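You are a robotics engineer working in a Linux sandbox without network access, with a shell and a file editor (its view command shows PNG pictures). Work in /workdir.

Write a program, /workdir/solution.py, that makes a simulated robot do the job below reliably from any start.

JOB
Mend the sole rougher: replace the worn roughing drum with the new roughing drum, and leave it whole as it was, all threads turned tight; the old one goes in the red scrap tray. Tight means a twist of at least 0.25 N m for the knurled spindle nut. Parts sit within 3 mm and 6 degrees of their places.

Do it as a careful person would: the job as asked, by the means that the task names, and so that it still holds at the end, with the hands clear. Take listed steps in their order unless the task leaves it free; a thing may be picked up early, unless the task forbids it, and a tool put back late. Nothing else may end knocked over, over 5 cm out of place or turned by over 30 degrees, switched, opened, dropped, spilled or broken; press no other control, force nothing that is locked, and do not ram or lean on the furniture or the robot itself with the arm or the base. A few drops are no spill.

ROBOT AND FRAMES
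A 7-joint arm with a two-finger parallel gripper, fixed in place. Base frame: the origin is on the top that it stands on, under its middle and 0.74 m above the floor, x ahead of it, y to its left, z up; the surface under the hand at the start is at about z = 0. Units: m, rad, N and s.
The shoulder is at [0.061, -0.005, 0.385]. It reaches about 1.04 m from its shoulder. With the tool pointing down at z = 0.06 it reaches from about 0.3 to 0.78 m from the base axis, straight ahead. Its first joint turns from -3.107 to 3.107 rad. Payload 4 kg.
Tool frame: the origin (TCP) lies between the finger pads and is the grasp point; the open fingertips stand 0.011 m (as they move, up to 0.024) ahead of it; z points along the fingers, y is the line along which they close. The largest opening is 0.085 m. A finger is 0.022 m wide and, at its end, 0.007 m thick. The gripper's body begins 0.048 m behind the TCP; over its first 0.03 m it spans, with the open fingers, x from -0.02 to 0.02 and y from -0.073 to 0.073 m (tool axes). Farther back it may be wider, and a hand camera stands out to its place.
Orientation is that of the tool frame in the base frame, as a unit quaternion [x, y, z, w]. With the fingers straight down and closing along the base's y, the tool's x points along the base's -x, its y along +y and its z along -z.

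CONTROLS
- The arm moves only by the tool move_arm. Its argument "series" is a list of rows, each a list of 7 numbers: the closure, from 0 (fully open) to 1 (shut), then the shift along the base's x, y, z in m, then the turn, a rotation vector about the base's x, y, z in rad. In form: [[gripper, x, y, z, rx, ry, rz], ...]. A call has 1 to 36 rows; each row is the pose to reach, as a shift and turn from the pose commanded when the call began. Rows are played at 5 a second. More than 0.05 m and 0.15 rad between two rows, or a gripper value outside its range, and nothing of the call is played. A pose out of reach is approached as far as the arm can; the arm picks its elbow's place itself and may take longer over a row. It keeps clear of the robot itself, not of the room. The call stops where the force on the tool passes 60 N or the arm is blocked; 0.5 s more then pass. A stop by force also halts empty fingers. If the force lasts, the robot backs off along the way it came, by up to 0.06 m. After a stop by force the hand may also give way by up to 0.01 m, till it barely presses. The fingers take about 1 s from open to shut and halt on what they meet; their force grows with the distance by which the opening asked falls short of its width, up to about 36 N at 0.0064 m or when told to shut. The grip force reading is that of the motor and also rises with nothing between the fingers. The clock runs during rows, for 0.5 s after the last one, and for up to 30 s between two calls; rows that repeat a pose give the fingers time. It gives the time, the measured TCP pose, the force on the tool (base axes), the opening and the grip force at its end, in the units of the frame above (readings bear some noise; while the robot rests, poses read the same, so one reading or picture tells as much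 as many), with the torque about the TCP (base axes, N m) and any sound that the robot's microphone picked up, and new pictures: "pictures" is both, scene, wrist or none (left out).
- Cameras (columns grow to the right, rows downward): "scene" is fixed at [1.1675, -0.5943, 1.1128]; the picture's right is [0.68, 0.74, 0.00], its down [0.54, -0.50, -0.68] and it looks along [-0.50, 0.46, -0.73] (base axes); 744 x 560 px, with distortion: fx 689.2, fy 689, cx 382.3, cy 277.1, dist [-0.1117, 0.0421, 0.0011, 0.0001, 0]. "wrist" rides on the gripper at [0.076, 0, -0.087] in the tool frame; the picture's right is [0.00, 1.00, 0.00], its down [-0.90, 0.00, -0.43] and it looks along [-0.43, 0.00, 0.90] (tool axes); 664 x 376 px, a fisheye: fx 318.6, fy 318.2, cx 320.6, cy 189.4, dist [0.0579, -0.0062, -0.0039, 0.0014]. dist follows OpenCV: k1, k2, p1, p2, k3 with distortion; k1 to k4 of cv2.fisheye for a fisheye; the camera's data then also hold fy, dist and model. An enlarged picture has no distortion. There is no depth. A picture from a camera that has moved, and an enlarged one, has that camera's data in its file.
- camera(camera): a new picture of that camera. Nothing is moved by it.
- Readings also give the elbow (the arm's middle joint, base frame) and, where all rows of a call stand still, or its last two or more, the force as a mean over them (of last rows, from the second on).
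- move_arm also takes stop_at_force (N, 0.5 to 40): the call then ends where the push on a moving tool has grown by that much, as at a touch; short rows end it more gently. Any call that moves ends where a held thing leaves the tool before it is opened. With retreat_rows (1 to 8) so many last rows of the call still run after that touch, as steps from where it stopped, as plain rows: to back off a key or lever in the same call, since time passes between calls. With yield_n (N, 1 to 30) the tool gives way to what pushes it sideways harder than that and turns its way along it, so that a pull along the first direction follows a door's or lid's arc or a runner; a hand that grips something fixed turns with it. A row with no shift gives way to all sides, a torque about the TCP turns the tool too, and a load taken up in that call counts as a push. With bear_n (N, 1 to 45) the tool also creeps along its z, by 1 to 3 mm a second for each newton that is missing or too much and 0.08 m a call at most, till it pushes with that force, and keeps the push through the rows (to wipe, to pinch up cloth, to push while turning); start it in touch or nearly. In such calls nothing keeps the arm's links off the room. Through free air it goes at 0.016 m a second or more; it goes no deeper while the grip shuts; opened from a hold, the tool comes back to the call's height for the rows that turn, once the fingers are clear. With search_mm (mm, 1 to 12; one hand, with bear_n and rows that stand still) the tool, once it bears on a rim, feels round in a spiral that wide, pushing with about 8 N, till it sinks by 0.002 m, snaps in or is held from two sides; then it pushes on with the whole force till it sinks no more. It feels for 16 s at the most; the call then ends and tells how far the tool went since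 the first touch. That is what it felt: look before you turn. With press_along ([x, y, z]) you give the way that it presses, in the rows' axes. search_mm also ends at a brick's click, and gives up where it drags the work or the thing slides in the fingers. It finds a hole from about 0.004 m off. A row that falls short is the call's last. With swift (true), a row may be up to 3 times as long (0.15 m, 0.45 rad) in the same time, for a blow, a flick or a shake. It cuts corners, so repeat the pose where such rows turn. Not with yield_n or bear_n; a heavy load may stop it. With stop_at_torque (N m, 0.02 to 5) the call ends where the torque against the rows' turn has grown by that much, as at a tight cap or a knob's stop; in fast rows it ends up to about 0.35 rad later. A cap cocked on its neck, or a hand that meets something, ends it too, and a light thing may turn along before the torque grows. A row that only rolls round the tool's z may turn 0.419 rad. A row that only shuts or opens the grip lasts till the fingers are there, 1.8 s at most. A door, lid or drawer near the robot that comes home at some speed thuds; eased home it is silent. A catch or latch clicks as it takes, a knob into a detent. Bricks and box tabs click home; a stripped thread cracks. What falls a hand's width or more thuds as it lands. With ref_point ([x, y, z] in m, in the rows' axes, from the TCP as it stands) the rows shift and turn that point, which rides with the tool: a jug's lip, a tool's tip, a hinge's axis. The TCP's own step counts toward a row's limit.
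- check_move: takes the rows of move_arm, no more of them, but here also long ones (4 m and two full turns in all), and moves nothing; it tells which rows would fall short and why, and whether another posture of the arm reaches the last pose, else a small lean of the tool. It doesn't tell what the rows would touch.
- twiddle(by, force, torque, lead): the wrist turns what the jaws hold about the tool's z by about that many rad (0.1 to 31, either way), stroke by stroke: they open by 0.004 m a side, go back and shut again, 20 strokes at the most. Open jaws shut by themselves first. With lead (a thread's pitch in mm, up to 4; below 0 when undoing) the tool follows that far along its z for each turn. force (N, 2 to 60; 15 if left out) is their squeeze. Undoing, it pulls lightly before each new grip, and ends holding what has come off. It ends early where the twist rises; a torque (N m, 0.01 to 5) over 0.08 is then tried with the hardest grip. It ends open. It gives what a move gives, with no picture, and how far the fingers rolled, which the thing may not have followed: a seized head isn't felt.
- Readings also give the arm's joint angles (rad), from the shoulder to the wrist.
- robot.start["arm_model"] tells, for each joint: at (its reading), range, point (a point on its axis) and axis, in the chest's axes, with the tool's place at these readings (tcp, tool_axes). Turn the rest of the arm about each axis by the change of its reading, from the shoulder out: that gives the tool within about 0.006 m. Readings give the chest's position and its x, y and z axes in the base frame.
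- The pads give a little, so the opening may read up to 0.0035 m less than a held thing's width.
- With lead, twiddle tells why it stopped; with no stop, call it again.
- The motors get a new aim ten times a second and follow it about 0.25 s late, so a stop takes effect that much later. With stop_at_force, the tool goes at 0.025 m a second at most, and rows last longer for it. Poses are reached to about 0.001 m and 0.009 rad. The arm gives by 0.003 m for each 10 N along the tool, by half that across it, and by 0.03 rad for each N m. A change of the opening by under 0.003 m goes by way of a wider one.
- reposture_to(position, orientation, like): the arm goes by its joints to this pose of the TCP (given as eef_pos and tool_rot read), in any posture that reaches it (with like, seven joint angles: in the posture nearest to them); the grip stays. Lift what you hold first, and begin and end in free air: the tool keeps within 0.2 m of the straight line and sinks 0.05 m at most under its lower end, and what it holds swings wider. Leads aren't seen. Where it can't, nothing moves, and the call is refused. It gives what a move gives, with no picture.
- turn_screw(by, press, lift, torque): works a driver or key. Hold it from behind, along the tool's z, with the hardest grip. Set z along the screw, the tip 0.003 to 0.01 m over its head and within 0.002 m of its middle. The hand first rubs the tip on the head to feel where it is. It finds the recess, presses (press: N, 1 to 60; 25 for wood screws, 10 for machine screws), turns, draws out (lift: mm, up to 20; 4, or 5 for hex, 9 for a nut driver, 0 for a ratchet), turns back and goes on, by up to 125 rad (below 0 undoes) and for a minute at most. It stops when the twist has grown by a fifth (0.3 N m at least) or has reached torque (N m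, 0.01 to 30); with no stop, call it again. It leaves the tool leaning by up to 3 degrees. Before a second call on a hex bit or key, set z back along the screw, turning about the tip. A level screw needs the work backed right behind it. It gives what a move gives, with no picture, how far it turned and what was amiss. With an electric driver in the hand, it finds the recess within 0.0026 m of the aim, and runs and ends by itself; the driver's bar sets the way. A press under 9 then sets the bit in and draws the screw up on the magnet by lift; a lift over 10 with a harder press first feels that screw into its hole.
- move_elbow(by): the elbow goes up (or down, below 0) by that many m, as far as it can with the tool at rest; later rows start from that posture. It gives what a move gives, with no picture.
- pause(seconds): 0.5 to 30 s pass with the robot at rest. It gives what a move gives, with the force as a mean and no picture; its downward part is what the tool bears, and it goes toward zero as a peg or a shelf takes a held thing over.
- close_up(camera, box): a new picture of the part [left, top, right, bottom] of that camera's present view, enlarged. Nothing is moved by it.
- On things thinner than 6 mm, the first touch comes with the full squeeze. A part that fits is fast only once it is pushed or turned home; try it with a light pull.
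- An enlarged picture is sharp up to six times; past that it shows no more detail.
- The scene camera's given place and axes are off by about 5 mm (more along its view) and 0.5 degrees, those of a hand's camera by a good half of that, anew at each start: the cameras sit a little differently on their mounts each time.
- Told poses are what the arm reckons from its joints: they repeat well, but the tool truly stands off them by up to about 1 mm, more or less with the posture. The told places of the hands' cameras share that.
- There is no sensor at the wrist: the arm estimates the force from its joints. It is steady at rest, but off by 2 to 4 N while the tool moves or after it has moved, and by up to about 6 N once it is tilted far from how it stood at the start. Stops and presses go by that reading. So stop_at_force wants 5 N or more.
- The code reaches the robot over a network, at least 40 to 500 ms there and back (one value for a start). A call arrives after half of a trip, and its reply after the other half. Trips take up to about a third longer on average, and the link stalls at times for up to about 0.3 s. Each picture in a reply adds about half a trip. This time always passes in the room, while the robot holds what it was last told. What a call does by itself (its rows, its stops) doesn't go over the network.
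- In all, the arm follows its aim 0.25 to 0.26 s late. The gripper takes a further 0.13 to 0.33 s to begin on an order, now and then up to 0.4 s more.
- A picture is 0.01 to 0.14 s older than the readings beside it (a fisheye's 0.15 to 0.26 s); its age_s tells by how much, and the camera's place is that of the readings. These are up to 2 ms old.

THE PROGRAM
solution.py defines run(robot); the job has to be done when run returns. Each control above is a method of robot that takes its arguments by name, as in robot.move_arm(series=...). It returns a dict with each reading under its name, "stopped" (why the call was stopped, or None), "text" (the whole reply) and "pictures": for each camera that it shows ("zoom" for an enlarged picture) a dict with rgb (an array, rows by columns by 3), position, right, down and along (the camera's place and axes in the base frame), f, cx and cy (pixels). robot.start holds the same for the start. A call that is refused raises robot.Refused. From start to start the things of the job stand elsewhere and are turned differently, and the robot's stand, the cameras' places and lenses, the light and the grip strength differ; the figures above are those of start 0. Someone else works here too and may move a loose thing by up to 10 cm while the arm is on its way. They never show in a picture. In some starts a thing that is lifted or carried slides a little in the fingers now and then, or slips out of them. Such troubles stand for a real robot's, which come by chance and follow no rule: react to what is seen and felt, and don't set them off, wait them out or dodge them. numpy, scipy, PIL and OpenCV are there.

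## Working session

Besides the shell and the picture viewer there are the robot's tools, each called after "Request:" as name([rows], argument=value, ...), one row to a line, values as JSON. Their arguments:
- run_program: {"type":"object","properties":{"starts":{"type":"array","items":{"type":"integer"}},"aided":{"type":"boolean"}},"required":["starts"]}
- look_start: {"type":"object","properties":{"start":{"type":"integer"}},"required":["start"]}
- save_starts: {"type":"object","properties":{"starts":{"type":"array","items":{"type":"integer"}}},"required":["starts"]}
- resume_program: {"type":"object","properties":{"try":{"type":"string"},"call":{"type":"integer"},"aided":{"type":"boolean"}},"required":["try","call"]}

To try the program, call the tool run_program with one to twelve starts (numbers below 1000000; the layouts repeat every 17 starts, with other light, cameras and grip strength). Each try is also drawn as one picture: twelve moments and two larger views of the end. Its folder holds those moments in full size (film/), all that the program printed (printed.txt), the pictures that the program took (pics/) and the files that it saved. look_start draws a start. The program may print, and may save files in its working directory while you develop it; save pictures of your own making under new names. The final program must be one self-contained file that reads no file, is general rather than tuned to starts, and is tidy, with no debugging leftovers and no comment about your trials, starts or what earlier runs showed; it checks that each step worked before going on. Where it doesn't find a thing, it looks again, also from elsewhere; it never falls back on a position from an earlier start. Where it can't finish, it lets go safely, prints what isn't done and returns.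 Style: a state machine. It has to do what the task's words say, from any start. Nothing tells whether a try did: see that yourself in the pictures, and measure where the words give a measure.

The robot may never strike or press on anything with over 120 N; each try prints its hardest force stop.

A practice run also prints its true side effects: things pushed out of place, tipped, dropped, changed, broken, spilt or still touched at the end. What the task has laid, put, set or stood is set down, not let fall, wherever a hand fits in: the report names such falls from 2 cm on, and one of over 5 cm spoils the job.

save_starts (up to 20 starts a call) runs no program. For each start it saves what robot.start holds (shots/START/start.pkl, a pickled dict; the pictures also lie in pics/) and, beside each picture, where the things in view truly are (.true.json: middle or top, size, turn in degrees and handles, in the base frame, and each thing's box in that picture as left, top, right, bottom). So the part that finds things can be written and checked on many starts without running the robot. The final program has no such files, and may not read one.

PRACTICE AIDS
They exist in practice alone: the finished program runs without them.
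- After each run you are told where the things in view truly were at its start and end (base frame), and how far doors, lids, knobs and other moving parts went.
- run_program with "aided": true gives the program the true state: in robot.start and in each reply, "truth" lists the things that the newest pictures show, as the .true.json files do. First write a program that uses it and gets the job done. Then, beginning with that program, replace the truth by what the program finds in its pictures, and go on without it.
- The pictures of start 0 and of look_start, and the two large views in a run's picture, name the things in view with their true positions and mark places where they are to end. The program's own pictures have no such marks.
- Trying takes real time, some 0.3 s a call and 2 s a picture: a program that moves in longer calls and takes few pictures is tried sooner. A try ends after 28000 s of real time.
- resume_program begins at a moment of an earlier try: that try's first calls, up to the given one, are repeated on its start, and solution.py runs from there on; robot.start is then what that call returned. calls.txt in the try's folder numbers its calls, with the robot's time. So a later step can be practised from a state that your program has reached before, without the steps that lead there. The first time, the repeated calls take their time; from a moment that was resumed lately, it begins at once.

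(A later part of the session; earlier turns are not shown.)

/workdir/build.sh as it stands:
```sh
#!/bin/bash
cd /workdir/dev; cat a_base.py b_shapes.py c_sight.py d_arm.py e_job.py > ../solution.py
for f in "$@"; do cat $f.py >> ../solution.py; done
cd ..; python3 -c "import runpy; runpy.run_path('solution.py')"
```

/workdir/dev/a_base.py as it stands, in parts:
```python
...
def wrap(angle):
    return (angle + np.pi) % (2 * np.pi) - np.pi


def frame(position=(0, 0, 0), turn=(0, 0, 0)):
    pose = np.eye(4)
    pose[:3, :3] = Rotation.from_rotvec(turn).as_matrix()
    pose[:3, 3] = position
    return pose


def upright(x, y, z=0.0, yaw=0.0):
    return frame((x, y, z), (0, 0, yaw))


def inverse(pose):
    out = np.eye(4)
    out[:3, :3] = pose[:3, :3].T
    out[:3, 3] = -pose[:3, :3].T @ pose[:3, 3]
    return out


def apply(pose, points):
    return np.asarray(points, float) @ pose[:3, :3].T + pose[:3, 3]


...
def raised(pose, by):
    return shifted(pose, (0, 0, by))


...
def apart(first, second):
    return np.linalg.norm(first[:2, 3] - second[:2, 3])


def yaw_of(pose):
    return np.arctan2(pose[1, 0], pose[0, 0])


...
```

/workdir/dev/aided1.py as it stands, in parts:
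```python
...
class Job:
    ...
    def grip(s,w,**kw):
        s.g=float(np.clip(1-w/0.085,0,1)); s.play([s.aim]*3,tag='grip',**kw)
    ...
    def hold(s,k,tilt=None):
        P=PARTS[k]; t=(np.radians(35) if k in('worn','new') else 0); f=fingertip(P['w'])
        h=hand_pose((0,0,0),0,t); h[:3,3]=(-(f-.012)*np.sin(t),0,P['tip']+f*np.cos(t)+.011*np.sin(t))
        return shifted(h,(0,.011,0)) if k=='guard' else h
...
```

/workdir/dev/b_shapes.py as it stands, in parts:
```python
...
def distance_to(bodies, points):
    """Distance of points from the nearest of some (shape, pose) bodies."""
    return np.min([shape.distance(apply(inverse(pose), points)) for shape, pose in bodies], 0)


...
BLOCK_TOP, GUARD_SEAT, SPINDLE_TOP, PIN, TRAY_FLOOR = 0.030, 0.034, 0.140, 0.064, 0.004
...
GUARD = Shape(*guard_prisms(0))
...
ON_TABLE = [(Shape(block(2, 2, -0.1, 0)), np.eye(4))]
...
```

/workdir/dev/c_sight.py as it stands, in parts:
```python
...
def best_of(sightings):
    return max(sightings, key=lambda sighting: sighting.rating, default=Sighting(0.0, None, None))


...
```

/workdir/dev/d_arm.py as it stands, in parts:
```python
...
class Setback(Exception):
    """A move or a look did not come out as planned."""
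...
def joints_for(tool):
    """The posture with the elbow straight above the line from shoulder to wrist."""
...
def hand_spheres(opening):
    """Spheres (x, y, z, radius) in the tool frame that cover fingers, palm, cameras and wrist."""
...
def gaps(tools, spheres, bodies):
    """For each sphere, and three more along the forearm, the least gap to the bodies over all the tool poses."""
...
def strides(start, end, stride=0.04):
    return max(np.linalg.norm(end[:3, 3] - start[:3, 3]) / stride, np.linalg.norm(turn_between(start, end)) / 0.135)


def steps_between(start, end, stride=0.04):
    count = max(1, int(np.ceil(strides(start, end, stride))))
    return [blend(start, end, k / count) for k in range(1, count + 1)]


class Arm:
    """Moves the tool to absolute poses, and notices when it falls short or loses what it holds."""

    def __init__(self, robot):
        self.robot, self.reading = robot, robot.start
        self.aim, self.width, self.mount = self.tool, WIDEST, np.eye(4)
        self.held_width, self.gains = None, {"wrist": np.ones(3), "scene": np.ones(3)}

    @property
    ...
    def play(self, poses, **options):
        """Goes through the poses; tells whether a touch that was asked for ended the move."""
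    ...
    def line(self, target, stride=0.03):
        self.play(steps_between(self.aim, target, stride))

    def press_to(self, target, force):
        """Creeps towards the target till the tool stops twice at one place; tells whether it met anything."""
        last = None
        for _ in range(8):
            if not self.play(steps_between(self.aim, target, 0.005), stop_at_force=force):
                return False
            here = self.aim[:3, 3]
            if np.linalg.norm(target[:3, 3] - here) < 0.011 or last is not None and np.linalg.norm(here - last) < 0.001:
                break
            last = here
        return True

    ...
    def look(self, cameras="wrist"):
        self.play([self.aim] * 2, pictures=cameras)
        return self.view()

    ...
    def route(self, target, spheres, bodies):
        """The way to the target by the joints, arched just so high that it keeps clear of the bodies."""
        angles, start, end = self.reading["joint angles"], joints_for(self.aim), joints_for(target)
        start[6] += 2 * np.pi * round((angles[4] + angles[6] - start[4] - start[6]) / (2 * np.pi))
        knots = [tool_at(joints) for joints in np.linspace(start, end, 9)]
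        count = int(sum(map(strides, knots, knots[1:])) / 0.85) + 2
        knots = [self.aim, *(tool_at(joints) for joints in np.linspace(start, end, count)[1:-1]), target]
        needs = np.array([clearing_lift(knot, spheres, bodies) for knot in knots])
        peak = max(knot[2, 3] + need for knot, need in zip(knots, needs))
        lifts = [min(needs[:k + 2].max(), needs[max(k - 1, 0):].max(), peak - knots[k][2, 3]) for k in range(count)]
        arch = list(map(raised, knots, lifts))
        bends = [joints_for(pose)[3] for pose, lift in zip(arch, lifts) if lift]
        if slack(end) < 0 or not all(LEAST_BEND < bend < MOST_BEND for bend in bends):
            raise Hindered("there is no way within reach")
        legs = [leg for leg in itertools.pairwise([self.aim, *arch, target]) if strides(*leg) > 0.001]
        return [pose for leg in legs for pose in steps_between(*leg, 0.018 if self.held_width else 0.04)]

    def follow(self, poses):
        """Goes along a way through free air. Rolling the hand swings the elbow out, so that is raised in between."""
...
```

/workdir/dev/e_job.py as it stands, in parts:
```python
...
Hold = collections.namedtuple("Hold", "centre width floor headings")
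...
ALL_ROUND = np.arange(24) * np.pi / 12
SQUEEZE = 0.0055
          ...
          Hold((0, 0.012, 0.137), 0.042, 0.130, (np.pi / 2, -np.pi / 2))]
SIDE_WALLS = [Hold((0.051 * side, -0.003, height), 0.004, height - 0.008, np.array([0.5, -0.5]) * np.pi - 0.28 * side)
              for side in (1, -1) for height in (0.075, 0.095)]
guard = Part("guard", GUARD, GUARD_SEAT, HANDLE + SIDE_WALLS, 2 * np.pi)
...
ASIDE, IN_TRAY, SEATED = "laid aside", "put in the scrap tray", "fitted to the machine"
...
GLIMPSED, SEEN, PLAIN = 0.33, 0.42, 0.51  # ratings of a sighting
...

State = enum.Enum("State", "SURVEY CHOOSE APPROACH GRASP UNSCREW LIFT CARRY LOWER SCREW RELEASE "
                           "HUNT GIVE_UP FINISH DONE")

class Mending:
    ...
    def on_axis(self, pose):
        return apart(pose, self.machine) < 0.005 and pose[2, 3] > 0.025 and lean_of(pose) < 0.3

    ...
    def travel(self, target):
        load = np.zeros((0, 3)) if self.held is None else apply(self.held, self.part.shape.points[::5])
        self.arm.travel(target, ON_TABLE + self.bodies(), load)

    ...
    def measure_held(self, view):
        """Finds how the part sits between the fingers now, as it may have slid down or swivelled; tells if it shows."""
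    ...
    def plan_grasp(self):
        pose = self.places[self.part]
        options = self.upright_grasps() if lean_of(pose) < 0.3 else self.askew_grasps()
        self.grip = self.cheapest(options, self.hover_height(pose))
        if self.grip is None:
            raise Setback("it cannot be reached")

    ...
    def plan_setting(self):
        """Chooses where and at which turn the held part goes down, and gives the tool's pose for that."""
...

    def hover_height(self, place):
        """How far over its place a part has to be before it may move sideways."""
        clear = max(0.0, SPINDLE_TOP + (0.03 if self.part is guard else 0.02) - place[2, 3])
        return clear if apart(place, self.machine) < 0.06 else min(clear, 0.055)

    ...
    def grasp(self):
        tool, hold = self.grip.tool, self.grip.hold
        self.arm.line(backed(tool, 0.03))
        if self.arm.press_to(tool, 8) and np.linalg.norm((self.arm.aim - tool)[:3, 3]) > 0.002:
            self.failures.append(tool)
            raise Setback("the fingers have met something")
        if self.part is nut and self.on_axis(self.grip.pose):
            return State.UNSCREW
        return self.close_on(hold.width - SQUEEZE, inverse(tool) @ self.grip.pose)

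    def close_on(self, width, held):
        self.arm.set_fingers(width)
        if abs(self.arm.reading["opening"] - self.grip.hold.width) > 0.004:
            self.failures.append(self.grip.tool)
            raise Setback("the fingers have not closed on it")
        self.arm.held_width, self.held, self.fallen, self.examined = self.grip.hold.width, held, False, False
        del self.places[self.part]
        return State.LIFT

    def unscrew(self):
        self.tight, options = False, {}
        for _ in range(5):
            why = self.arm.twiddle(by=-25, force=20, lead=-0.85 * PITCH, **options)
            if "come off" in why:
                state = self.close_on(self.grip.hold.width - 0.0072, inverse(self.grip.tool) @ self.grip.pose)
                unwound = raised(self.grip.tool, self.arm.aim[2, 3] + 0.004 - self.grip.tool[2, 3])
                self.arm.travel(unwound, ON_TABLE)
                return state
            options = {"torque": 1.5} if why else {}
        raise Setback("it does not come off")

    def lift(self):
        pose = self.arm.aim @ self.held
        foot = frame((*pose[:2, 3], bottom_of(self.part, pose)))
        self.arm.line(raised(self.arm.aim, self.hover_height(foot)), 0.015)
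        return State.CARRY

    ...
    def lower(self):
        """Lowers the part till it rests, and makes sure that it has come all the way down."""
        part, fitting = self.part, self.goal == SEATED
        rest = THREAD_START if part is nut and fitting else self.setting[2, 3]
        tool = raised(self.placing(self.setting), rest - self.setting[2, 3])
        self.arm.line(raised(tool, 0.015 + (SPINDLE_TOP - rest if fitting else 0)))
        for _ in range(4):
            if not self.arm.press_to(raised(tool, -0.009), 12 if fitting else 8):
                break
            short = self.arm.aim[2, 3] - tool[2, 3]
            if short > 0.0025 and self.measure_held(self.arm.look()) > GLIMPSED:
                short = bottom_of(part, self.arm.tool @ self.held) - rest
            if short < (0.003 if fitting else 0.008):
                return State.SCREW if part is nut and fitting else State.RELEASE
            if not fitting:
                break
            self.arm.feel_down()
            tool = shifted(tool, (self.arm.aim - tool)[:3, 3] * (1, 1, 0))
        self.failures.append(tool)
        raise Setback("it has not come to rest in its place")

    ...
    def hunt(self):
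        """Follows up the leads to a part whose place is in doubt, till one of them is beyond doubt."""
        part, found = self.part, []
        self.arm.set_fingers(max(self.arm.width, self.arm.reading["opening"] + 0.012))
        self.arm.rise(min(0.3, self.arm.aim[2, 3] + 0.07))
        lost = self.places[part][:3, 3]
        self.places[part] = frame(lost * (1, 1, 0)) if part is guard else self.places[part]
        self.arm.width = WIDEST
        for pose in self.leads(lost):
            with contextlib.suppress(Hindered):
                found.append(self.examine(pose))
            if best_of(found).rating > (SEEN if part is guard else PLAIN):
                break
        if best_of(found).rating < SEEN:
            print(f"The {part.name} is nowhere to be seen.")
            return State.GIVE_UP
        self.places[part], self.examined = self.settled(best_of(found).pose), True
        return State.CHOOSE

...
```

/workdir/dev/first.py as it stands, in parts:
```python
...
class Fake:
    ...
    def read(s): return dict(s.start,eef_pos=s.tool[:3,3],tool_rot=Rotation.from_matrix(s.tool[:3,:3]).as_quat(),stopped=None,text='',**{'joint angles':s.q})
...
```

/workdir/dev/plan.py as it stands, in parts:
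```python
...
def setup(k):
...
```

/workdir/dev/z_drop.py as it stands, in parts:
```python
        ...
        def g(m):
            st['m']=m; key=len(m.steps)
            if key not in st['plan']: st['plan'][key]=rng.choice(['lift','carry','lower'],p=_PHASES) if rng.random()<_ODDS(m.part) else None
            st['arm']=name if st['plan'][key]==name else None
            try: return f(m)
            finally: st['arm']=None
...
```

```bash
cd /workdir; for k in 0 1 5 8; do echo "=== $k"; grep -vE "^  [0-9]+ move_(arm|elbow)" runs/046_start$k/trace.txt | cut -c1-170 | tail -n +4; done
```

```text
=== 0
STATE choose guard laid aside
STATE approach guard laid aside
STATE grasp guard laid aside
  grip cost 0.01 [0.02, 0.54, 0.0, 1.94, 0.0, 0.67, -0.02]
STATE lift guard laid aside
SETBACK State.LIFT Dropped('let fall')
STATE hunt guard laid aside
  FALLEN hunt guard 0.64 err=[ 1.2 -0.1 -0.7] lean=110.3/110 yaw=0.2
  FALLEN hunt guard 0.66 err=[ 1. -0. -0.] lean=110.1/110 yaw=0.2
STATE choose guard laid aside
STATE approach guard laid aside
  SIGHT approach guard 0.78 err=[ 0.8  1.1 -0.3] lean=110.4/110 yaw=0.3
  SIGHT approach guard 0.61 err=[ 1.2  1.2 -0.5] lean=110.3/110 yaw=0.3
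STATE grasp guard laid aside
  grip cost 8.84 [0.58, 0.86, 0.0, 1.9, 1.12, 0.54, -0.07]
STATE lift guard laid aside
STATE carry guard laid aside
  HELD carry guard 0.48 shift=[-0.9  0.9  0.7] err=[ 1.  -0.3 -0.5] lean=11.8/11 yaw=-0.1
STATE lower guard laid aside
SETBACK State.LOWER Setback('it has not come to rest in its place')
STATE lift guard laid aside
STATE carry guard laid aside
  HELD carry guard 0.41 shift=[-2.4 -0.6  6.1] err=[ 1.9 -0.1 -0.6] lean=7.8/11 yaw=-2.3
STATE lower guard laid aside
STATE release guard laid aside
  SIGHT release guard 0.70 err=[ 0.3  0.2 -0.9] lean=0.0/0 yaw=-0.3
STATE choose guard laid aside
STATE approach guard fitted to the machine
  SIGHT approach guard 0.72 err=[-0.   0.5 -1.5] lean=0.0/0 yaw=-0.3
  SIGHT approach guard 0.53 err=[-0.1  0.3 -1.4] lean=0.0/0 yaw=-0.6
STATE grasp guard fitted to the machine
  grip cost 1.62 [-0.05, 0.98, 0.0, 1.15, 0.25, 0.78, -0.8]
STATE lift guard fitted to the machine
SETBACK State.LIFT Dropped('let fall')
STATE hunt guard fitted to the machine
  FALLEN hunt guard 0.69 err=[ 0.7  0.2 -1.1] lean=0.1/0 yaw=-0.5
  FALLEN hunt guard 0.72 err=[ 0.7  0.1 -1.2] lean=0.1/0 yaw=-0.5
STATE choose guard fitted to the machine
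STATE approach guard fitted to the machine
  SIGHT approach guard 0.73 err=[ 0.4  0.4 -1.6] lean=0.0/0 yaw=-0.3
  SIGHT approach guard 0.54 err=[ 0.3  0.5 -1.6] lean=0.0/0 yaw=-0.6
STATE grasp guard fitted to the machine
  grip cost 1.62 [-0.06, 0.98, 0.0, 1.14, 0.26, 0.79, -0.81]
STATE lift guard fitted to the machine
STATE carry guard fitted to the machine
  HELD carry guard 0.52 shift=[-0.7 -0.   3.2] err=[ 0.3  0.2 -0.8] lean=0.3/0 yaw=0.0
STATE lower guard fitted to the machine
STATE release guard fitted to the machine
  SIGHT release guard 0.68 err=[ 1.3 -0.4 -1.3] lean=0.0/0 yaw=-0.1
STATE choose guard fitted to the machine
STATE finish  
END True
=== 1
STATE choose guard laid aside
STATE approach guard laid aside
STATE grasp guard laid aside
  grip cost 0.01 [0.02, 0.39, 0.0, 2.25, 0.0, 0.5, -0.03]
STATE lift guard laid aside
SETBACK State.LIFT Dropped('let fall')
STATE hunt guard laid aside
  FALLEN hunt guard 0.66 err=[ 1.7  0.9 -0.1] lean=110.7/111 yaw=0.0
  FALLEN hunt guard 0.64 err=[ 1.2  0.8 -0.2] lean=110.8/111 yaw=0.2
STATE choose guard laid aside
STATE approach guard laid aside
  SIGHT approach guard 0.73 err=[ 0.6 -0.2  0.2] lean=110.4/111 yaw=0.1
  SIGHT approach guard 0.64 err=[-0.  -0.  -0.4] lean=110.2/111 yaw=0.2
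STATE grasp guard laid aside
  grip cost 15.75 [-0.17, 0.84, 0.0, 2.45, -1.12, 0.56, -1.32]
STATE lift guard laid aside
STATE carry guard laid aside
  HELD carry guard 0.47 shift=[-4.1  1.   2.3] err=[ 0.6 -0.9 -1.9] lean=34.2/35 yaw=0.5
STATE lower guard laid aside
STATE release guard laid aside
STATE hunt guard laid aside
  FALLEN hunt guard 0.73 err=[ 1.2 -1.1  0.6] lean=89.9/90 yaw=0.1
  FALLEN hunt guard 0.69 err=[ 0.7 -0.1 -0.6] lean=90.7/90 yaw=0.0
STATE choose guard laid aside
STATE approach guard laid aside
  SIGHT approach guard 0.70 err=[ 0.7  0.5 -0.3] lean=90.4/90 yaw=0.1
  SIGHT approach guard 0.65 err=[ 0.8  0.7 -0.1] lean=90.5/90 yaw=0.2
STATE grasp guard laid aside
  grip cost 5.36 [0.35, 1.31, 0.0, 0.66, 0.23, 1.18, 0.94]
STATE lift guard laid aside
STATE carry guard laid aside
  HELD carry guard 0.34 shift=[ 0.2  0.7 -2.1] err=[ 1.2 -0.4  0.3] lean=2.1/1 yaw=0.0
STATE lower guard laid aside
STATE release guard laid aside
  SIGHT release guard 0.42 err=[-1.8 15.  -3.2] lean=0.0/0 yaw=8.4
SETBACK State.RELEASE Setback('it is not seen where it was put')
STATE hunt guard laid aside
  FALLEN hunt guard 0.80 err=[ 1.1 -0.5 -1.7] lean=0.1/0 yaw=-0.5
  FALLEN hunt guard 0.78 err=[ 1.  -0.5 -1.1] lean=0.1/0 yaw=-0.3
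STATE choose guard laid aside
STATE approach guard fitted to the machine
  SIGHT approach guard 0.87 err=[ 1.3 -0.3 -1.2] lean=0.0/0 yaw=-0.5
  SIGHT approach guard 0.84 err=[ 0.9 -0.1 -1.4] lean=0.0/0 yaw=-0.4
STATE grasp guard fitted to the machine
  grip cost 0.01 [0.04, 0.76, 0.0, 1.6, 0.0, 0.78, -0.04]
STATE lift guard fitted to the machine
SETBACK State.LIFT Dropped('let fall')
STATE hunt guard fitted to the machine
  FALLEN hunt guard 0.72 err=[0.  1.3 0.6] lean=89.6/90 yaw=-0.5
  FALLEN hunt guard 0.74 err=[ 0.3  1.3 -0.3] lean=88.8/90 yaw=-0.4
STATE choose guard fitted to the machine
STATE approach guard fitted to the machine
  SIGHT approach guard 0.74 err=[ 0.7  1.7 -1.6] lean=90.4/90 yaw=-0.6
  SIGHT approach guard 0.44 err=[ 0.6  1.4 -0.8] lean=90.6/90 yaw=-0.4
STATE grasp guard fitted to the machine
  grip cost 0.54 [-0.67, 1.35, 0.0, 0.95, -0.62, 1.4, -0.68]
STATE lift guard fitted to the machine
STATE carry guard fitted to the machine
  HELD carry guard 0.15 shift=[0. 0. 0.] err=[-0.  -2.2 -0.9] lean=0.2/1 yaw=0.6
STATE lower guard fitted to the machine
STATE release guard fitted to the machine
  SIGHT release guard 0.19 err=[ -6.5 -25.   -0.7] lean=0.0/0 yaw=179.0
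SETBACK State.RELEASE Setback('it is not seen where it was put')
STATE hunt guard fitted to the machine
  FALLEN hunt guard 0.78 err=[ 0.4 -0.6 -1.7] lean=0.2/0 yaw=-0.1
  FALLEN hunt guard 0.75 err=[ 0.5 -0.5 -1.3] lean=0.0/0 yaw=-0.2
STATE choose guard fitted to the machine
STATE approach guard fitted to the machine
  SIGHT approach guard 0.83 err=[ 0.4 -0.3 -1.1] lean=0.0/0 yaw=-0.4
  SIGHT approach guard 0.81 err=[ 0.6 -0.5 -1.3] lean=0.0/0 yaw=-0.4
STATE grasp guard fitted to the machine
  grip cost 0.05 [0.03, 0.77, 0.0, 1.59, 0.0, 0.78, -0.3]
STATE lift guard fitted to the machine
STATE carry guard fitted to the machine
  HELD carry guard 0.84 shift=[ 0.6 -0.4  4.8] err=[ 1.   0.1 -1.1] lean=0.1/0 yaw=-0.5
STATE lower guard fitted to the machine
STATE release guard fitted to the machine
  SIGHT release guard 0.89 err=[ 0.9 -0.8 -1.3] lean=0.2/0 yaw=-0.6
STATE choose guard fitted to the machine
STATE finish  
END True
=== 5
STATE choose guard laid aside
STATE approach guard laid aside
STATE grasp guard laid aside
  grip cost 0.04 [-1.7, 0.75, 0.0, 1.49, 0.0, 0.9, 0.13]
STATE lift guard laid aside
SETBACK State.LIFT Dropped('let fall')
STATE hunt guard laid aside
  FALLEN hunt guard 0.63 err=[ 0.4 -0.2  0.7] lean=114.3/115 yaw=0.3
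  FALLEN hunt guard 0.69 err=[ 1.   0.  -0.2] lean=115.1/115 yaw=0.2
STATE choose guard laid aside
STATE approach guard laid aside
  SIGHT approach guard 0.63 err=[0.8 0.2 1.5] lean=114.8/115 yaw=0.1
  SIGHT approach guard 0.69 err=[ 1.  -0.1  0.4] lean=115.2/115 yaw=-0.4
STATE grasp guard laid aside
  grip cost 14.07 [-2.01, 0.98, 0.0, 1.42, -0.17, 0.96, 2.12]
STATE lift guard laid aside
STATE carry guard laid aside
  HELD carry guard 0.62 shift=[ 4.2 -1.  12.4] err=[-0.5 -0.2 -2.3] lean=16.8/17 yaw=-0.2
STATE lower guard laid aside
STATE release guard laid aside
  SIGHT release guard 0.63 err=[-11.9 -43.2  -1.1] lean=0.0/0 yaw=-79.9
STATE choose guard laid aside
STATE approach guard fitted to the machine
  SIGHT approach guard 0.43 err=[-1.4  5.9 -4. ] lean=0.0/4 yaw=-0.8
  SIGHT approach guard 0.54 err=[ 0.9 -2.9 -3.8] lean=0.0/4 yaw=-0.1
  SIGHT approach guard 0.46 err=[ 1.1 -2.9 -2.7] lean=0.0/4 yaw=-0.2
STATE grasp guard fitted to the machine
  grip cost 0.17 [-1.43, 0.97, 0.0, 1.14, 0.0, 1.04, 1.04]
STATE lift guard fitted to the machine
STATE carry guard fitted to the machine
SETBACK State.CARRY Dropped('let fall')
STATE hunt guard fitted to the machine
  FALLEN hunt guard 0.73 err=[-0.   1.   0.1] lean=89.8/90 yaw=0.2
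  FALLEN hunt guard 0.71 err=[-0.8  0.7 -0.5] lean=90.3/90 yaw=0.1
STATE choose guard fitted to the machine
STATE approach guard fitted to the machine
  SIGHT approach guard 0.72 err=[-1.1  0.2  0.2] lean=90.2/90 yaw=0.2
  SIGHT approach guard 0.55 err=[-0.4 -0.2 -0.1] lean=89.8/90 yaw=-0.1
STATE grasp guard fitted to the machine
  grip cost 8.03 [-1.5, 1.36, 0.0, 0.53, 0.08, 1.2, 0.22]
STATE lift guard fitted to the machine
STATE carry guard fitted to the machine
  HELD carry guard 0.45 shift=[-0.7 -0.7  1. ] err=[-0.5 -0.5 -0.2] lean=11.8/12 yaw=1.7
STATE lower guard fitted to the machine
STATE release guard fitted to the machine
  SIGHT release guard 0.63 err=[-0.8  0.1 -1.3] lean=0.0/0 yaw=-2.2
STATE choose guard fitted to the machine
STATE approach guard fitted to the machine
  SIGHT approach guard 0.88 err=[ 0.1 -0.  -1.7] lean=0.0/0 yaw=0.4
  SIGHT approach guard 0.84 err=[ 0.1  0.1 -1.4] lean=0.0/0 yaw=0.3
STATE grasp guard fitted to the machine
  grip cost 0.09 [-1.41, 0.94, 0.0, 1.19, 0.0, 1.01, 0.5]
STATE lift guard fitted to the machine
STATE carry guard fitted to the machine
  HELD carry guard 0.83 shift=[0.1 0.3 0.2] err=[-0.4 -0.7 -1.7] lean=0.2/0 yaw=0.7
STATE lower guard fitted to the machine
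STATE release guard fitted to the machine
  SIGHT release guard 0.84 err=[-0.8 -0.1 -1.6] lean=0.2/0 yaw=0.2
STATE choose guard fitted to the machine
STATE finish  
END True
=== 8
  CAL [369.1 -55.8  -0. ] -0.21 [-1.2  1.  -2.1] [-0.28, 0.14, 0.15] err=[-0.8 -0.9 -1.4] lean=0.0/0 yaw=-0.2
  SURVEY tray [ 681.9 -110.1    1.4] leaflet [338.5 198.5  -0.1] drum [ 491.1 -186.7   -0.3] gains [89.9 89.5 90.7] [94.9 94.1 94.2]
STATE choose guard laid aside
STATE approach guard laid aside
STATE grasp guard laid aside
  grip cost 0.04 [-0.14, 0.39, 0.0, 2.25, 0.0, 0.5, 0.14]
STATE lift guard laid aside
STATE carry guard laid aside
  HELD carry guard 0.84 shift=[-1.1  0.1  0.2] err=[-0.8 -1.4 -1.2] lean=0.6/0 yaw=-1.0
STATE lower guard laid aside
SETBACK State.LOWER Dropped('let fall')
STATE hunt guard laid aside
  FALLEN hunt guard 0.79 err=[-1.5 -0.7 -1.1] lean=0.3/0 yaw=-0.2
  FALLEN hunt guard 0.78 err=[-1.3 -0.7 -1.3] lean=0.2/0 yaw=-0.3
STATE choose guard laid aside
STATE approach guard fitted to the machine
  SIGHT approach guard 0.84 err=[-1.2 -0.8 -1.6] lean=0.0/0 yaw=-0.4
  SIGHT approach guard 0.83 err=[-1.3 -0.6 -1.6] lean=0.0/0 yaw=-0.3
STATE grasp guard fitted to the machine
  grip cost 0.03 [0.09, 0.87, 0.0, 1.35, 0.0, 0.92, -0.04]
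STATE lift guard fitted to the machine
STATE carry guard fitted to the machine
SETBACK State.CARRY Dropped('let fall')
STATE hunt guard fitted to the machine
  FALLEN hunt guard 0.70 err=[-1.6 -2.4  0.2] lean=90.1/90 yaw=-0.2
  FALLEN hunt guard 0.69 err=[-1.5 -1.2 -0.6] lean=90.8/90 yaw=-0.4
STATE choose guard fitted to the machine
STATE approach guard fitted to the machine
  SIGHT approach guard 0.71 err=[-0.8 -1.1  0. ] lean=90.5/90 yaw=-0.5
  SIGHT approach guard 0.57 err=[-0.8 -1.2 -0.2] lean=91.0/90 yaw=-0.5
STATE grasp guard fitted to the machine
  grip cost 6.47 [0.18, 1.24, 0.0, 0.81, 0.12, 1.17, 0.09]
STATE lift guard fitted to the machine
STATE carry guard fitted to the machine
  HELD carry guard 0.62 shift=[ 0.2 -0.9  1.7] err=[-0.2 -0.1 -0.6] lean=4.7/5 yaw=-0.0
STATE lower guard fitted to the machine
STATE release guard fitted to the machine
  SIGHT release guard 0.63 err=[-0.2 -1.7 -1.1] lean=0.0/0 yaw=-0.5
STATE choose guard fitted to the machine
STATE approach guard fitted to the machine
  SIGHT approach guard 0.85 err=[-0.6 -0.9 -1.9] lean=0.0/0 yaw=-0.3
  SIGHT approach guard 0.83 err=[-0.5 -1.  -1.4] lean=0.0/0 yaw=-0.1
STATE grasp guard fitted to the machine
  grip cost 0.04 [-0.38, 0.88, 0.0, 1.33, 0.0, 0.93, -0.11]
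STATE lift guard fitted to the machine
STATE carry guard fitted to the machine
  HELD carry guard 0.84 shift=[-0.   0.6 -0.8] err=[ 0.  -0.9 -0.9] lean=0.4/0 yaw=-0.3
STATE lower guard fitted to the machine
STATE release guard fitted to the machine
  SIGHT release guard 0.90 err=[-0.6 -1.3 -1.2] lean=0.2/0 yaw=-0.3
STATE choose guard fitted to the machine
STATE finish  
END True
```

```bash
cd /workdir && sed -n '/^  4[0-9] /,/^  6[0-9] /p' runs/046_start0/trace.txt | cut -c1-260 | head -40; echo; grep -E "FALLEN|SETBACK|STATE|SIGHT" runs/046_start6/trace.txt | cut -c1-150; grep -E "FALLEN|SETBACK|STATE|SIGHT" runs/046_start2/trace.txt | cut -c1-150
```

```text
  40 move_arm[3] t=127.6 p=[0.5152, 0.1502, 0.1292] F=[-1.3, 1.7, -1.3] w=0.022 g=0.0 q=[0.7, 0.78, 0.11, 1.92, 0.88, 0.53, 0.13] 
  41 move_arm[2 wrist] t=128.6 p=[0.515, 0.1501, 0.1298] F=[-1.5, -0.1, -0.6] w=0.022 g=0.0 q=[0.7, 0.78, 0.12, 1.92, 0.88, 0.53, 0.13] 
  SIGHT approach guard 0.61 err=[ 1.2  1.2 -0.5] lean=110.3/110 yaw=0.3
STATE grasp guard laid aside
  grip cost 8.84 [0.58, 0.86, 0.0, 1.9, 1.12, 0.54, -0.07]
  42 move_arm[1] t=129.6 p=[0.5187, 0.1463, 0.121] F=[-1.8, 0.2, -2.5] w=0.0216 g=0.0 q=[0.71, 0.8, 0.14, 1.92, 0.91, 0.5, 0.11] 
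  43 move_arm[7] t=131.6 p=[0.5298, 0.1366, 0.0944] F=[-0.9, 0.2, -1.9] w=0.0216 g=0.1 q=[0.7, 0.86, 0.18, 1.91, 0.95, 0.44, 0.07] 
  44 move_arm[3] t=133.3 p=[0.5296, 0.1367, 0.0945] F=[-1.9, 0.1, -0.3] w=0.0044 g=33.3 q=[0.7, 0.86, 0.18, 1.91, 0.95, 0.44, 0.07] 
STATE lift guard laid aside
  45 move_arm[4] t=134.7 p=[0.5296, 0.1369, 0.1501] F=[-1.3, -0.9, -4.3] w=0.0044 g=33.7 q=[0.65, 0.73, 0.1, 1.9, 0.87, 0.56, 0.2] 
STATE carry guard laid aside
  46 move_arm[13] t=138.5 p=[0.5155, 0.0326, 0.2343] F=[-1.1, 0.6, -1.5] w=0.0044 g=33.1 q=[0.3, 0.63, -0.05, 1.66, 0.49, 1.06, 0.69] 
  47 move_arm[12] t=141.5 p=[0.5032, -0.0222, 0.2072] F=[-0.2, 1.1, -5.1] w=0.0044 g=33.5 q=[-0.44, 0.94, -0.27, 1.3, -0.19, 1.45, 1.3] 
  48 move_arm[12] t=144.4 p=[0.5965, -0.0979, 0.2079] F=[-2.0, 3.1, -6.1] w=0.0044 g=32.9 q=[-0.85, 1.21, -0.49, 1.13, -0.5, 1.4, 1.75] 
  49 move_elbow[0] t=145.7 p=[0.5964, -0.0971, 0.2076] F=[-0.8, 1.1, -5.2] w=0.0044 g=33.2 q=[-0.75, 1.16, -0.25, 1.13, -0.7, 1.48, 1.87] ['out of reach, approached as far as the arm can: row 1']
  50 move_arm[12] t=148.7 p=[0.6341, -0.2196, 0.1403] F=[-1.6, 3.4, -6.1] w=0.0044 g=33.4 q=[-1.01, 1.52, -0.39, 0.9, -0.87, 1.48, 2.33] 
  51 move_arm[2 wrist] t=149.7 p=[0.634, -0.2193, 0.1405] F=[-1.5, 2.9, -5.8] w=0.0044 g=33.1 q=[-1.01, 1.52, -0.39, 0.9, -0.87, 1.48, 2.33] 
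  HELD carry guard 0.48 shift=[-0.9  0.9  0.7] err=[ 1.  -0.3 -0.5] lean=11.8/11 yaw=-0.1
STATE lower guard laid aside
  52 move_arm[2] t=150.9 p=[0.633, -0.2178, 0.1008] F=[-1.7, 1.7, -6.6] w=0.0044 g=33.4 q=[-0.99, 1.62, -0.39, 0.79, -0.85, 1.51, 2.34] 
  53 move_arm[5] t=152.5 p=[0.6346, -0.2208, 0.0854] F=[-2.3, 1.0, 4.2] w=0.0048 g=32.6 q=[-0.98, 1.68, -0.39, 0.7, -0.85, 1.55, 2.31] 
SETBACK State.LOWER Setback('it has not come to rest in its place')
STATE lift guard laid aside
  54 move_arm[4] t=153.8 p=[0.6334, -0.2193, 0.1331] F=[-3.4, 3.3, -8.2] w=0.0044 g=33.5 q=[-1.0, 1.55, -0.4, 0.85, -0.84, 1.5, 2.31] 
STATE carry guard laid aside
  55 move_arm[14] t=158.0 p=[0.5755, -0.2813, 0.1133] F=[1.1, 1.7, -7.3] w=0.0044 g=32.9 q=[-0.79, 1.12, 0.02, 1.15, -0.65, 1.18, 1.69] 
  56 move_arm[14] t=161.4 p=[0.5682, -0.4264, 0.1037] F=[-1.7, 0.4, -2.7] w=0.0044 g=33.2 q=[-0.57, 1.03, 0.33, 1.26, -0.53, 0.73, 1.4] 
  57 move_arm[14] t=164.8 p=[0.6907, -0.4655, 0.1418] F=[-2.4, -1.9, -4.5] w=0.0044 g=33.1 q=[-0.75, 1.04, -0.14, 1.36, -0.58, -0.01, 1.6] 
  58 move_arm[14] t=168.1 p=[0.7961, -0.3011, 0.1424] F=[-1.9, 0.7, -5.2] w=0.0044 g=33.3 q=[-1.13, 1.58, -1.13, 1.39, 0.06, -0.18, 1.72] 
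  59 move_elbow[0] t=172.7 p=[0.7966, -0.3003, 0.143] F=[-3.3, 1.5, -4.3] w=0.0044 g=32.9 q=[-0.68, 1.21, -0.12, 1.41, 0.93, -0.73, -0.0] ['out of reach, approached as far as the arm can: row 1']
  60 move_arm[13] t=175.9 p=[0.7758, -0.1367, 0.1422] F=[-1.2, 2.5, -8.0] w=0.004 g=32.8 q=[-0.71, 1.36, -0.25, 1.39, 1.33, -1.04, -0.32] 

STATE survey guard laid aside
STATE choose guard laid aside
STATE approach guard laid aside
STATE grasp guard laid aside
STATE lift guard laid aside
STATE carry guard laid aside
SETBACK State.CARRY Dropped('let fall')
STATE hunt guard laid aside
  FALLEN hunt guard 0.38 err=[ 136.7 2043.9  797.9] lean=96.8/90 yaw=-154.5
  FALLEN hunt guard 0.17 at=[610.9 -41.4  78.5] lean=89.3
  FALLEN hunt guard 0.45 err=[ 163.6 2075.3  770.6] lean=144.6/90 yaw=-152.9
  FALLEN hunt guard 0.16 at=[599.2 -37.1  77.8] lean=89.0
  FALLEN hunt guard 0.17 at=[598.7 -37.6  75.1] lean=90.8
  FALLEN hunt guard 0.38 at=[ 504.8 -191.4   76.7] lean=89.5
  FALLEN hunt guard 0.44 err=[  45.  1839.8  810.9] lean=116.7/90 yaw=116.9
  FALLEN hunt guard 0.41 at=[ 505.4 -165.3   77. ] lean=89.2
  FALLEN hunt guard 0.24 at=[ 369.2 -182.2  132.6] lean=113.4
  FALLEN hunt guard 0.33 at=[ 508.9 -243.8  107.1] lean=88.0
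  FALLEN hunt guard 0.58 err=[  16.  1896.4  832.9] lean=63.2/90 yaw=89.3
  FALLEN hunt guard 0.33 at=[ 367.8 -186.5  132.1] lean=112.3
  FALLEN hunt guard 0.28 at=[ 387.6 -114.5   77.3] lean=89.0
  FALLEN hunt guard 0.38 at=[ 398.  -123.7   77.8] lean=85.4
  FALLEN hunt guard 0.37 at=[ 514.4 -159.3   82.4] lean=80.1
  FALLEN hunt guard 0.42 at=[ 505.2 -196.8   81.3] lean=88.8
STATE choose guard laid aside
STATE approach guard laid aside
  SIGHT approach guard 0.09 at=[ 505.1 -194.4   80.8] lean=88.5
  SIGHT approach guard 0.06 at=[ 505.2 -195.1   81.8] lean=88.5
STATE grasp guard laid aside
SETBACK State.GRASP Setback('the fingers have not closed on it')
STATE hunt guard laid aside
  FALLEN hunt guard 0.36 at=[ 519.  -248.4  108.7] lean=88.4
  FALLEN hunt guard 0.44 at=[ 505.4 -217.7   82. ] lean=89.4
STATE choose guard laid aside
STATE approach guard laid aside
  SIGHT approach guard 0.15 at=[ 425.7 -216.1   83.4] lean=90.1
  SIGHT approach guard 0.05 at=[ 506.5 -217.5   81.7] lean=89.2
STATE grasp guard laid aside
SETBACK State.GRASP Setback('the fingers have not closed on it')
STATE hunt guard laid aside
  FALLEN hunt guard 0.44 err=[  16.  1850.4  806.1] lean=88.7/90 yaw=-35.9
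  FALLEN hunt guard 0.27 at=[ 399.5 -282.6  101.5] lean=87.4
  FALLEN hunt guard 0.35 at=[ 516.7 -167.7  118. ] lean=94.3
  FALLEN hunt guard 0.34 at=[ 504.6 -247.    77.1] lean=88.1
  FALLEN hunt guard 0.59 err=[   0.6 2095.5  771.3] lean=110.3/90 yaw=107.3
  FALLEN hunt guard 0.14 at=[345.9  20.3  75.9] lean=94.2
  FALLEN hunt guard 0.31 at=[ 393.3 -279.1   82.6] lean=90.4
  FALLEN hunt guard 0.34 at=[ 507.6 -200.    90.3] lean=87.1
  FALLEN hunt guard 0.34 at=[ 412.  -244.5  131.4] lean=115.1
  FALLEN hunt guard 0.29 at=[ 404.  -129.9   94. ] lean=90.0
  FALLEN hunt guard 0.48 err=[ 168.  2054.   773.6] lean=147.6/90 yaw=22.4
  FALLEN hunt guard 0.20 at=[601.4 -43.   74. ] lean=91.5
  FALLEN hunt guard 0.16 at=[587.4 -43.2  73.3] lean=91.3
  FALLEN hunt guard 0.39 at=[ 505.  -180.3   75.2] lean=88.8
  FALLEN hunt guard 0.77 err=[  23.1 1896.2  832. ] lean=63.3/90 yaw=-54.1
STATE survey guard laid aside
STATE choose guard laid aside
STATE approach guard laid aside
STATE grasp guard laid aside
STATE lift guard laid aside
STATE carry guard laid aside
SETBACK State.CARRY Dropped('let fall')
STATE hunt guard laid aside
  FALLEN hunt guard 0.42 err=[390.3 546.5 807.8] lean=88.9/90 yaw=-37.8
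  FALLEN hunt guard 0.34 err=[398.4 547.2 778.5] lean=89.4/90 yaw=-177.8
  FALLEN hunt guard 0.30 err=[411.  571.2 787.5] lean=117.1/90 yaw=-137.4
  FALLEN hunt guard 0.34 err=[414.8 572.4 806.6] lean=96.1/90 yaw=-174.0
  FALLEN hunt guard 0.39 err=[420.8 538.2 794.7] lean=115.6/90 yaw=-129.3
  FALLEN hunt guard 0.38 err=[413.1 560.5 808.3] lean=113.7/90 yaw=178.9
  FALLEN hunt guard 0.32 err=[413.3 558.5 807.3] lean=113.7/90 yaw=-161.4
  FALLEN hunt guard 0.41 err=[319.6 742.9 805.6] lean=53.4/90 yaw=-121.4
  FALLEN hunt guard 0.16 err=[286.8 742.8 769. ] lean=114.6/90 yaw=-30.9
  FALLEN hunt guard 0.19 err=[220.  233.4 776.1] lean=90.9/90 yaw=139.8
  FALLEN hunt guard 0.29 err=[407.2 553.4 780.3] lean=90.1/90 yaw=-151.1
  FALLEN hunt guard 0.38 err=[413.8 583.3 791.5] lean=83.2/90 yaw=39.1
  FALLEN hunt guard 0.33 err=[409.5 546.9 784.1] lean=89.5/90 yaw=37.3
  FALLEN hunt guard 0.38 err=[402.3 556.9 783.1] lean=88.3/90 yaw=-80.4
  FALLEN hunt guard 0.32 err=[411.9 566.9 776. ] lean=93.3/90 yaw=-148.3
  FALLEN hunt guard 0.58 err=[514.5 558.2 782.9] lean=90.1/90 yaw=78.4
  FALLEN hunt guard 0.16 err=[458.8 551.2 776.9] lean=89.9/90 yaw=-47.6
  FALLEN hunt guard 0.29 err=[409.7 547.2 800.4] lean=111.2/90 yaw=-45.8
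  FALLEN hunt guard 0.28 err=[408.  571.8 781.3] lean=87.7/90 yaw=160.8
  FALLEN hunt guard 0.62 err=[430.8 242.9 784.5] lean=80.8/90 yaw=142.6
  FALLEN hunt guard 0.19 err=[380.6 205.8 773.4] lean=90.0/90 yaw=-137.4
  FALLEN hunt guard 0.24 err=[365.  189.  776.9] lean=107.4/90 yaw=108.6
  FALLEN hunt guard 0.16 err=[398.2 227.1 768.8] lean=90.6/90 yaw=-136.5
  FALLEN hunt guard 0.56 err=[442.9 554.4 789.5] lean=89.8/90 yaw=133.1
  FALLEN hunt guard 0.34 err=[419.1 562.6 805.1] lean=116.3/90 yaw=-161.7
  FALLEN hunt guard 0.40 err=[420.9 575.3 785.8] lean=88.1/90 yaw=-119.3
  FALLEN hunt guard 0.33 err=[426.2 578.8 805.3] lean=91.4/90 yaw=-143.8
STATE give_up guard laid aside
STATE finish guard laid aside
```

```bash
cd /workdir && cp -r dev dev_bak7 && python3 - <<'E'
p='dev/e_job.py'; s=open(p).read()
def rep(a,b):
    global s
    assert s.count(a)==1,a
    s=s.replace(a,b)
rep('''SIDE_WALLS = [Hold((0.051 * side, -0.003, height), 0.004, height - 0.008, np.array([0.5, -0.5]) * np.pi - 0.28 * side)
              for side in (1, -1) for height in (0.075, 0.095)]''','''SIDE_WALLS = [Hold((0.051 * side, -0.003, z), 0.0048, z - 0.008, np.array([0.5, -0.5]) * np.pi - 0.28 * side)
              for side in (1, -1) for z in (0.075, 0.095)]''')
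rep('''"SURVEY CHOOSE APPROACH GRASP UNSCREW LIFT CARRY LOWER SCREW RELEASE "
                           "HUNT GIVE_UP FINISH DONE")''','''"SURVEY CHOOSE APPROACH GRASP UNSCREW SLIDE_OFF SLIDE_ON LIFT CARRY LOWER SCREW RELEASE "
                           "HUNT GIVE_UP FINISH DONE")''')
rep('''    def hover_height(self, place):''','''    def side_way(self, spot):
        """The guard's poses on its way from the machine towards a spot: round the spindle just over the pins, and off
        through its open front. Carried so low, it cannot fall far."""
        ways, bodies = [], self.bodies()
        for yaw in wrap(ALL_ROUND):
            way = [self.machine @ upright(0, 0, guard.seat + 0.03, turn) for turn in np.linspace(0, yaw, 8)]
            way.append(way[-1] @ frame((0, 0.14, 0)))
            tools = way @ inverse(self.held)
            cost = max(map(strain, tools)) + 10 * apart(way[-1], spot)
            gap = min(distance_to(bodies, apply(way[-1], GUARD.points)).min(),
                      gaps(tools, hand_spheres(self.arm.width), bodies).min())
            if gap > 0.01 and cost < np.inf:
                ways.append((cost, way))
        if not ways:
            raise Setback("there is no room beside the machine")
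        return np.array(min(ways, key=lambda option: option[0])[1])

    def hover_height(self, place):''')
rep('''        return self.close_on(hold.width - SQUEEZE, inverse(tool) @ self.grip.pose)
''','''        self.close_on(hold.width - SQUEEZE, inverse(tool) @ self.grip.pose)
        if self.part is not guard or self.troubles:
            return State.LIFT
        return State.SLIDE_OFF if self.on_axis(self.grip.pose) else State.SLIDE_ON
''')
rep('''        del self.places[self.part]
        return State.LIFT
''','''        del self.places[self.part]
''')
rep('''                state = self.close_on(self.grip.hold.width - 0.0072''','''                self.close_on(self.grip.hold.width - 0.0072''')
rep('''                return state
            options''','''                return State.LIFT
            options''')
rep('''    def lift(self):''','''    def slide_off(self):
        self.plan_setting()
        way = self.side_way(self.setting)
        self.arm.line(way[0] @ inverse(self.held), 0.015)
        self.measure_held(self.arm.look())
        *turning, outside = way @ inverse(self.held)
        self.arm.follow(turning)
        self.slide_to(outside)
        return State.CARRY

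    def slide_on(self):
        self.lift()
        self.plan_setting()
        if self.goal != SEATED:
            return State.CARRY
        way = self.side_way(self.grip.pose)[::-1]
        self.travel(way[0] @ inverse(self.held))
        self.measure_held(self.arm.look())
        outside, *turning = way @ inverse(self.held)
        self.arm.line(outside)
        self.slide_to(turning[0])
        self.arm.follow(turning)
        self.measure_held(self.arm.look())
        return State.LOWER

    def slide_to(self, tool):
        if self.arm.press_to(tool, 8) and apart(self.arm.aim, tool) > 0.011:
            raise Setback("it has met something")

    def lift(self):''')
rep('''        self.arm.line(raised(tool, 0.015 + (SPINDLE_TOP - rest if fitting else 0)))
''','''        self.arm.line(raised(tool, min(0.015 + fitting * (SPINDLE_TOP - rest), (self.arm.aim - tool)[2, 3])))
''')
rep('''            if best_of(found).rating > (SEEN if part is guard else PLAIN):
                break
        if best_of(found).rating < SEEN:''','''            if best_of(found).rating > PLAIN:
                break
        if best_of(found).rating < (PLAIN if part is guard else SEEN):''')
s=s.replace("self.arm.follow(turning)","self.arm.follow(steps_through([self.arm.aim, *turning]))")
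open(p,'w').write(s)
p='dev/d_arm.py'; s=open(p).read()
rep('''            if not self.play(steps_between(self.aim, target, 0.005), stop_at_force=force):
                return False
''','''            if not self.play(steps_between(self.aim, target, 0.005), stop_at_force=force):
                return np.linalg.norm((self.tool - target)[:3, 3]) > 0.006
''')
rep('''class Arm:''','''def steps_through(poses, stride=0.018):
    legs = [leg for leg in itertools.pairwise(poses) if strides(*leg) > 0.001]
    return [pose for leg in legs for pose in steps_between(*leg, stride)]


class Arm:''')
rep('''        legs = [leg for leg in itertools.pairwise([self.aim, *arch, target]) if strides(*leg) > 0.001]
        return [pose for leg in legs for pose in steps_between(*leg, 0.018 if self.held_width else 0.04)]
''','''        return steps_through([self.aim, *arch, target], 0.018 if self.held_width else 0.04)
''')
open(p,'w').write(s)
E
cat > /tmp/sw.py <<'E'
exec(open('/workdir/dev/plan.py').read().split("if __name__")[0])
for k in range(17):
    m,go=setup(k); I=inverse(m.machine); out=[]
    def top(target):
        load=apply(m.held,GUARD.points[::5]); sp=np.vstack([hand_spheres(.009),np.column_stack([load,np.full(len(load),-.006)])])
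        m.arm.reading={'joint angles':joints_for(m.arm.aim)}
        r=m.arm.route(target,sp,ON_TABLE+m.bodies()); m.arm.aim=target
        return max((t@m.held)[2,3] for t in r)
    m.plan_grasp(); g=m.grip; m.arm.width=.009; m.held=inverse(g.tool)@g.pose; del m.places[guard]
    tool=m.plan_setting(); way=m.side_way(m.setting); m.arm.aim=way[-1]@inverse(m.held); j=joints_for(m.arm.aim)
    h=top(raised(tool,.055)); spot=m.setting
    print(k,'spot',(I@spot)[:2,3],'yaw %.0f exit %.0f'%(np.degrees(yaw_of(I@spot)),np.degrees(yaw_of(I@way[-1]))),'j',j[[3,6]],'top %.3f'%h,end=' | ')
    m.places[guard]=spot; m.held=None; m.steps=[(guard,SEATED)]
    m.plan_grasp(); g=m.grip; m.held=inverse(g.tool)@g.pose; del m.places[guard]; m.arm.aim=raised(g.tool,.055)
    m.plan_setting(); way=m.side_way(g.pose); h=top(way[-1]@inverse(m.held))
    print('entry %.0f top %.3f'%(np.degrees(yaw_of(I@way[-1])),h),m.goal)
E
OMP_NUM_THREADS=1 timeout 200 python3 /tmp/sw.py
```

```text
0 spot [-0.17 -0.15] yaw 0 exit 120 j [2.27 2.38] top 0.064 | entry 120 top 0.064 fitted to the machine
1 spot [0.31 0.08] yaw 0 exit -75 j [ 1.74 -1.38] top 0.064 | entry -75 top 0.064 fitted to the machine
2 spot [0.17 0.12] yaw 0 exit -60 j [ 1.8  -1.09] top 0.063 | entry -60 top 0.064 fitted to the machine
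3 spot [-0.21  0.01] yaw 0 exit 90 j [1.05 1.56] top 0.064 | entry 90 top 0.064 fitted to the machine
4 spot [-0.21  0.  ] yaw 0 exit 90 j [1.21 1.82] top 0.063 | entry 90 top 0.064 fitted to the machine
5 spot [ 0.24 -0.16] yaw 0 exit -120 j [ 1.94 -2.15] top 0.064 | entry -120 top 0.064 fitted to the machine
6 spot [-0.21 -0.1 ] yaw 0 exit 90 j [2.27 2.35] top 0.063 | entry 90 top 0.064 fitted to the machine
7 spot [ 0.21 -0.15] yaw 0 exit -120 j [ 1.56 -1.83] top 0.064 | entry -120 top 0.064 fitted to the machine
8 spot [0.21 0.08] yaw 0 exit -60 j [ 1.8  -1.09] top 0.063 | entry -60 top 0.064 fitted to the machine
9 spot [0.31 0.03] yaw 0 exit -75 j [ 1.75 -1.27] top 0.064 | entry -75 top 0.064 fitted to the machine
10 spot [ 0.17 -0.15] yaw 0 exit -105 j [ 1.87 -2.09] top 0.063 | entry -105 top 0.064 fitted to the machine
11 spot [0.25 0.11] yaw 0 exit -60 j [ 1.6  -0.89] top 0.064 | entry -60 top 0.064 fitted to the machine
12 spot [0.33 0.11] yaw 0 exit -75 j [ 1.78 -1.73] top 0.074 | entry -75 top 0.074 fitted to the machine
13 spot [-0.21 -0.1 ] yaw 0 exit 90 j [2.27 2.35] top 0.063 | entry 90 top 0.064 fitted to the machine
14 spot [-0.2  -0.11] yaw 0 exit 105 j [2.17 2.47] top 0.063 | entry 105 top 0.064 fitted to the machine
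15 spot [-0.22  0.05] yaw 0 exit 75 j [1.4  1.08] top 0.063 | entry 75 top 0.064 fitted to the machine
16 spot [ 0.16 -0.15] yaw 0 exit -135 j [ 1.61 -2.02] top 0.064 | entry -135 top 0.064 fitted to the machine
```

```bash
cd /workdir && sed -i 's/cost = max(map(strain, tools)) + 10 \* apart(way\[-1\], spot)/cost = max(map(strain, tools)) + 3 * apart(way[-1], spot)/' dev/e_job.py && OMP_NUM_THREADS=1 timeout 200 python3 /tmp/sw.py; printf 'STEPS=[(guard,ASIDE),(guard,SEATED)]\n_LIMIT=110\n' > dev/z_gonly.py; ./build.sh z_log z_gonly
```

```text
0 spot [-0.17 -0.15] yaw 0 exit 120 j [2.27 2.38] top 0.064 | entry 120 top 0.064 fitted to the machine
1 spot [0.31 0.08] yaw 0 exit -75 j [ 1.74 -1.38] top 0.064 | entry -75 top 0.064 fitted to the machine
2 spot [0.17 0.12] yaw 0 exit -45 j [ 1.87 -0.91] top 0.063 | entry -45 top 0.064 fitted to the machine
3 spot [-0.21  0.01] yaw 0 exit 75 j [1.07 1.36] top 0.063 | entry 75 top 0.064 fitted to the machine
4 spot [-0.21  0.  ] yaw 0 exit 90 j [1.21 1.82] top 0.063 | entry 90 top 0.064 fitted to the machine
5 spot [ 0.24 -0.16] yaw 0 exit -105 j [ 1.99 -1.79] top 0.063 | entry -105 top 0.064 fitted to the machine
6 spot [-0.21 -0.1 ] yaw 0 exit 90 j [2.27 2.35] top 0.063 | entry 90 top 0.064 fitted to the machine
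7 spot [ 0.21 -0.15] yaw 0 exit -120 j [ 1.56 -1.83] top 0.064 | entry -120 top 0.064 fitted to the machine
8 spot [0.21 0.08] yaw 0 exit -60 j [ 1.8  -1.09] top 0.063 | entry -60 top 0.064 fitted to the machine
9 spot [0.31 0.03] yaw 0 exit -75 j [ 1.75 -1.27] top 0.064 | entry -75 top 0.064 fitted to the machine
10 spot [ 0.17 -0.15] yaw 0 exit -105 j [ 1.87 -2.09] top 0.063 | entry -105 top 0.064 fitted to the machine
11 spot [0.25 0.11] yaw 0 exit -60 j [ 1.6  -0.89] top 0.064 | entry -60 top 0.064 fitted to the machine
12 spot [0.33 0.11] yaw 0 exit -75 j [ 1.78 -1.73] top 0.074 | entry -75 top 0.074 fitted to the machine
13 spot [-0.21 -0.1 ] yaw 0 exit 90 j [2.27 2.35] top 0.063 | entry 90 top 0.064 fitted to the machine
14 spot [-0.2  -0.11] yaw 0 exit 105 j [2.17 2.47] top 0.063 | entry 105 top 0.064 fitted to the machine
15 spot [-0.22  0.05] yaw 0 exit 75 j [1.4  1.08] top 0.063 | entry 75 top 0.064 fitted to the machine
16 spot [ 0.16 -0.15] yaw 0 exit -120 j [ 1.56 -1.83] top 0.064 | entry -120 top 0.064 fitted to the machine
```

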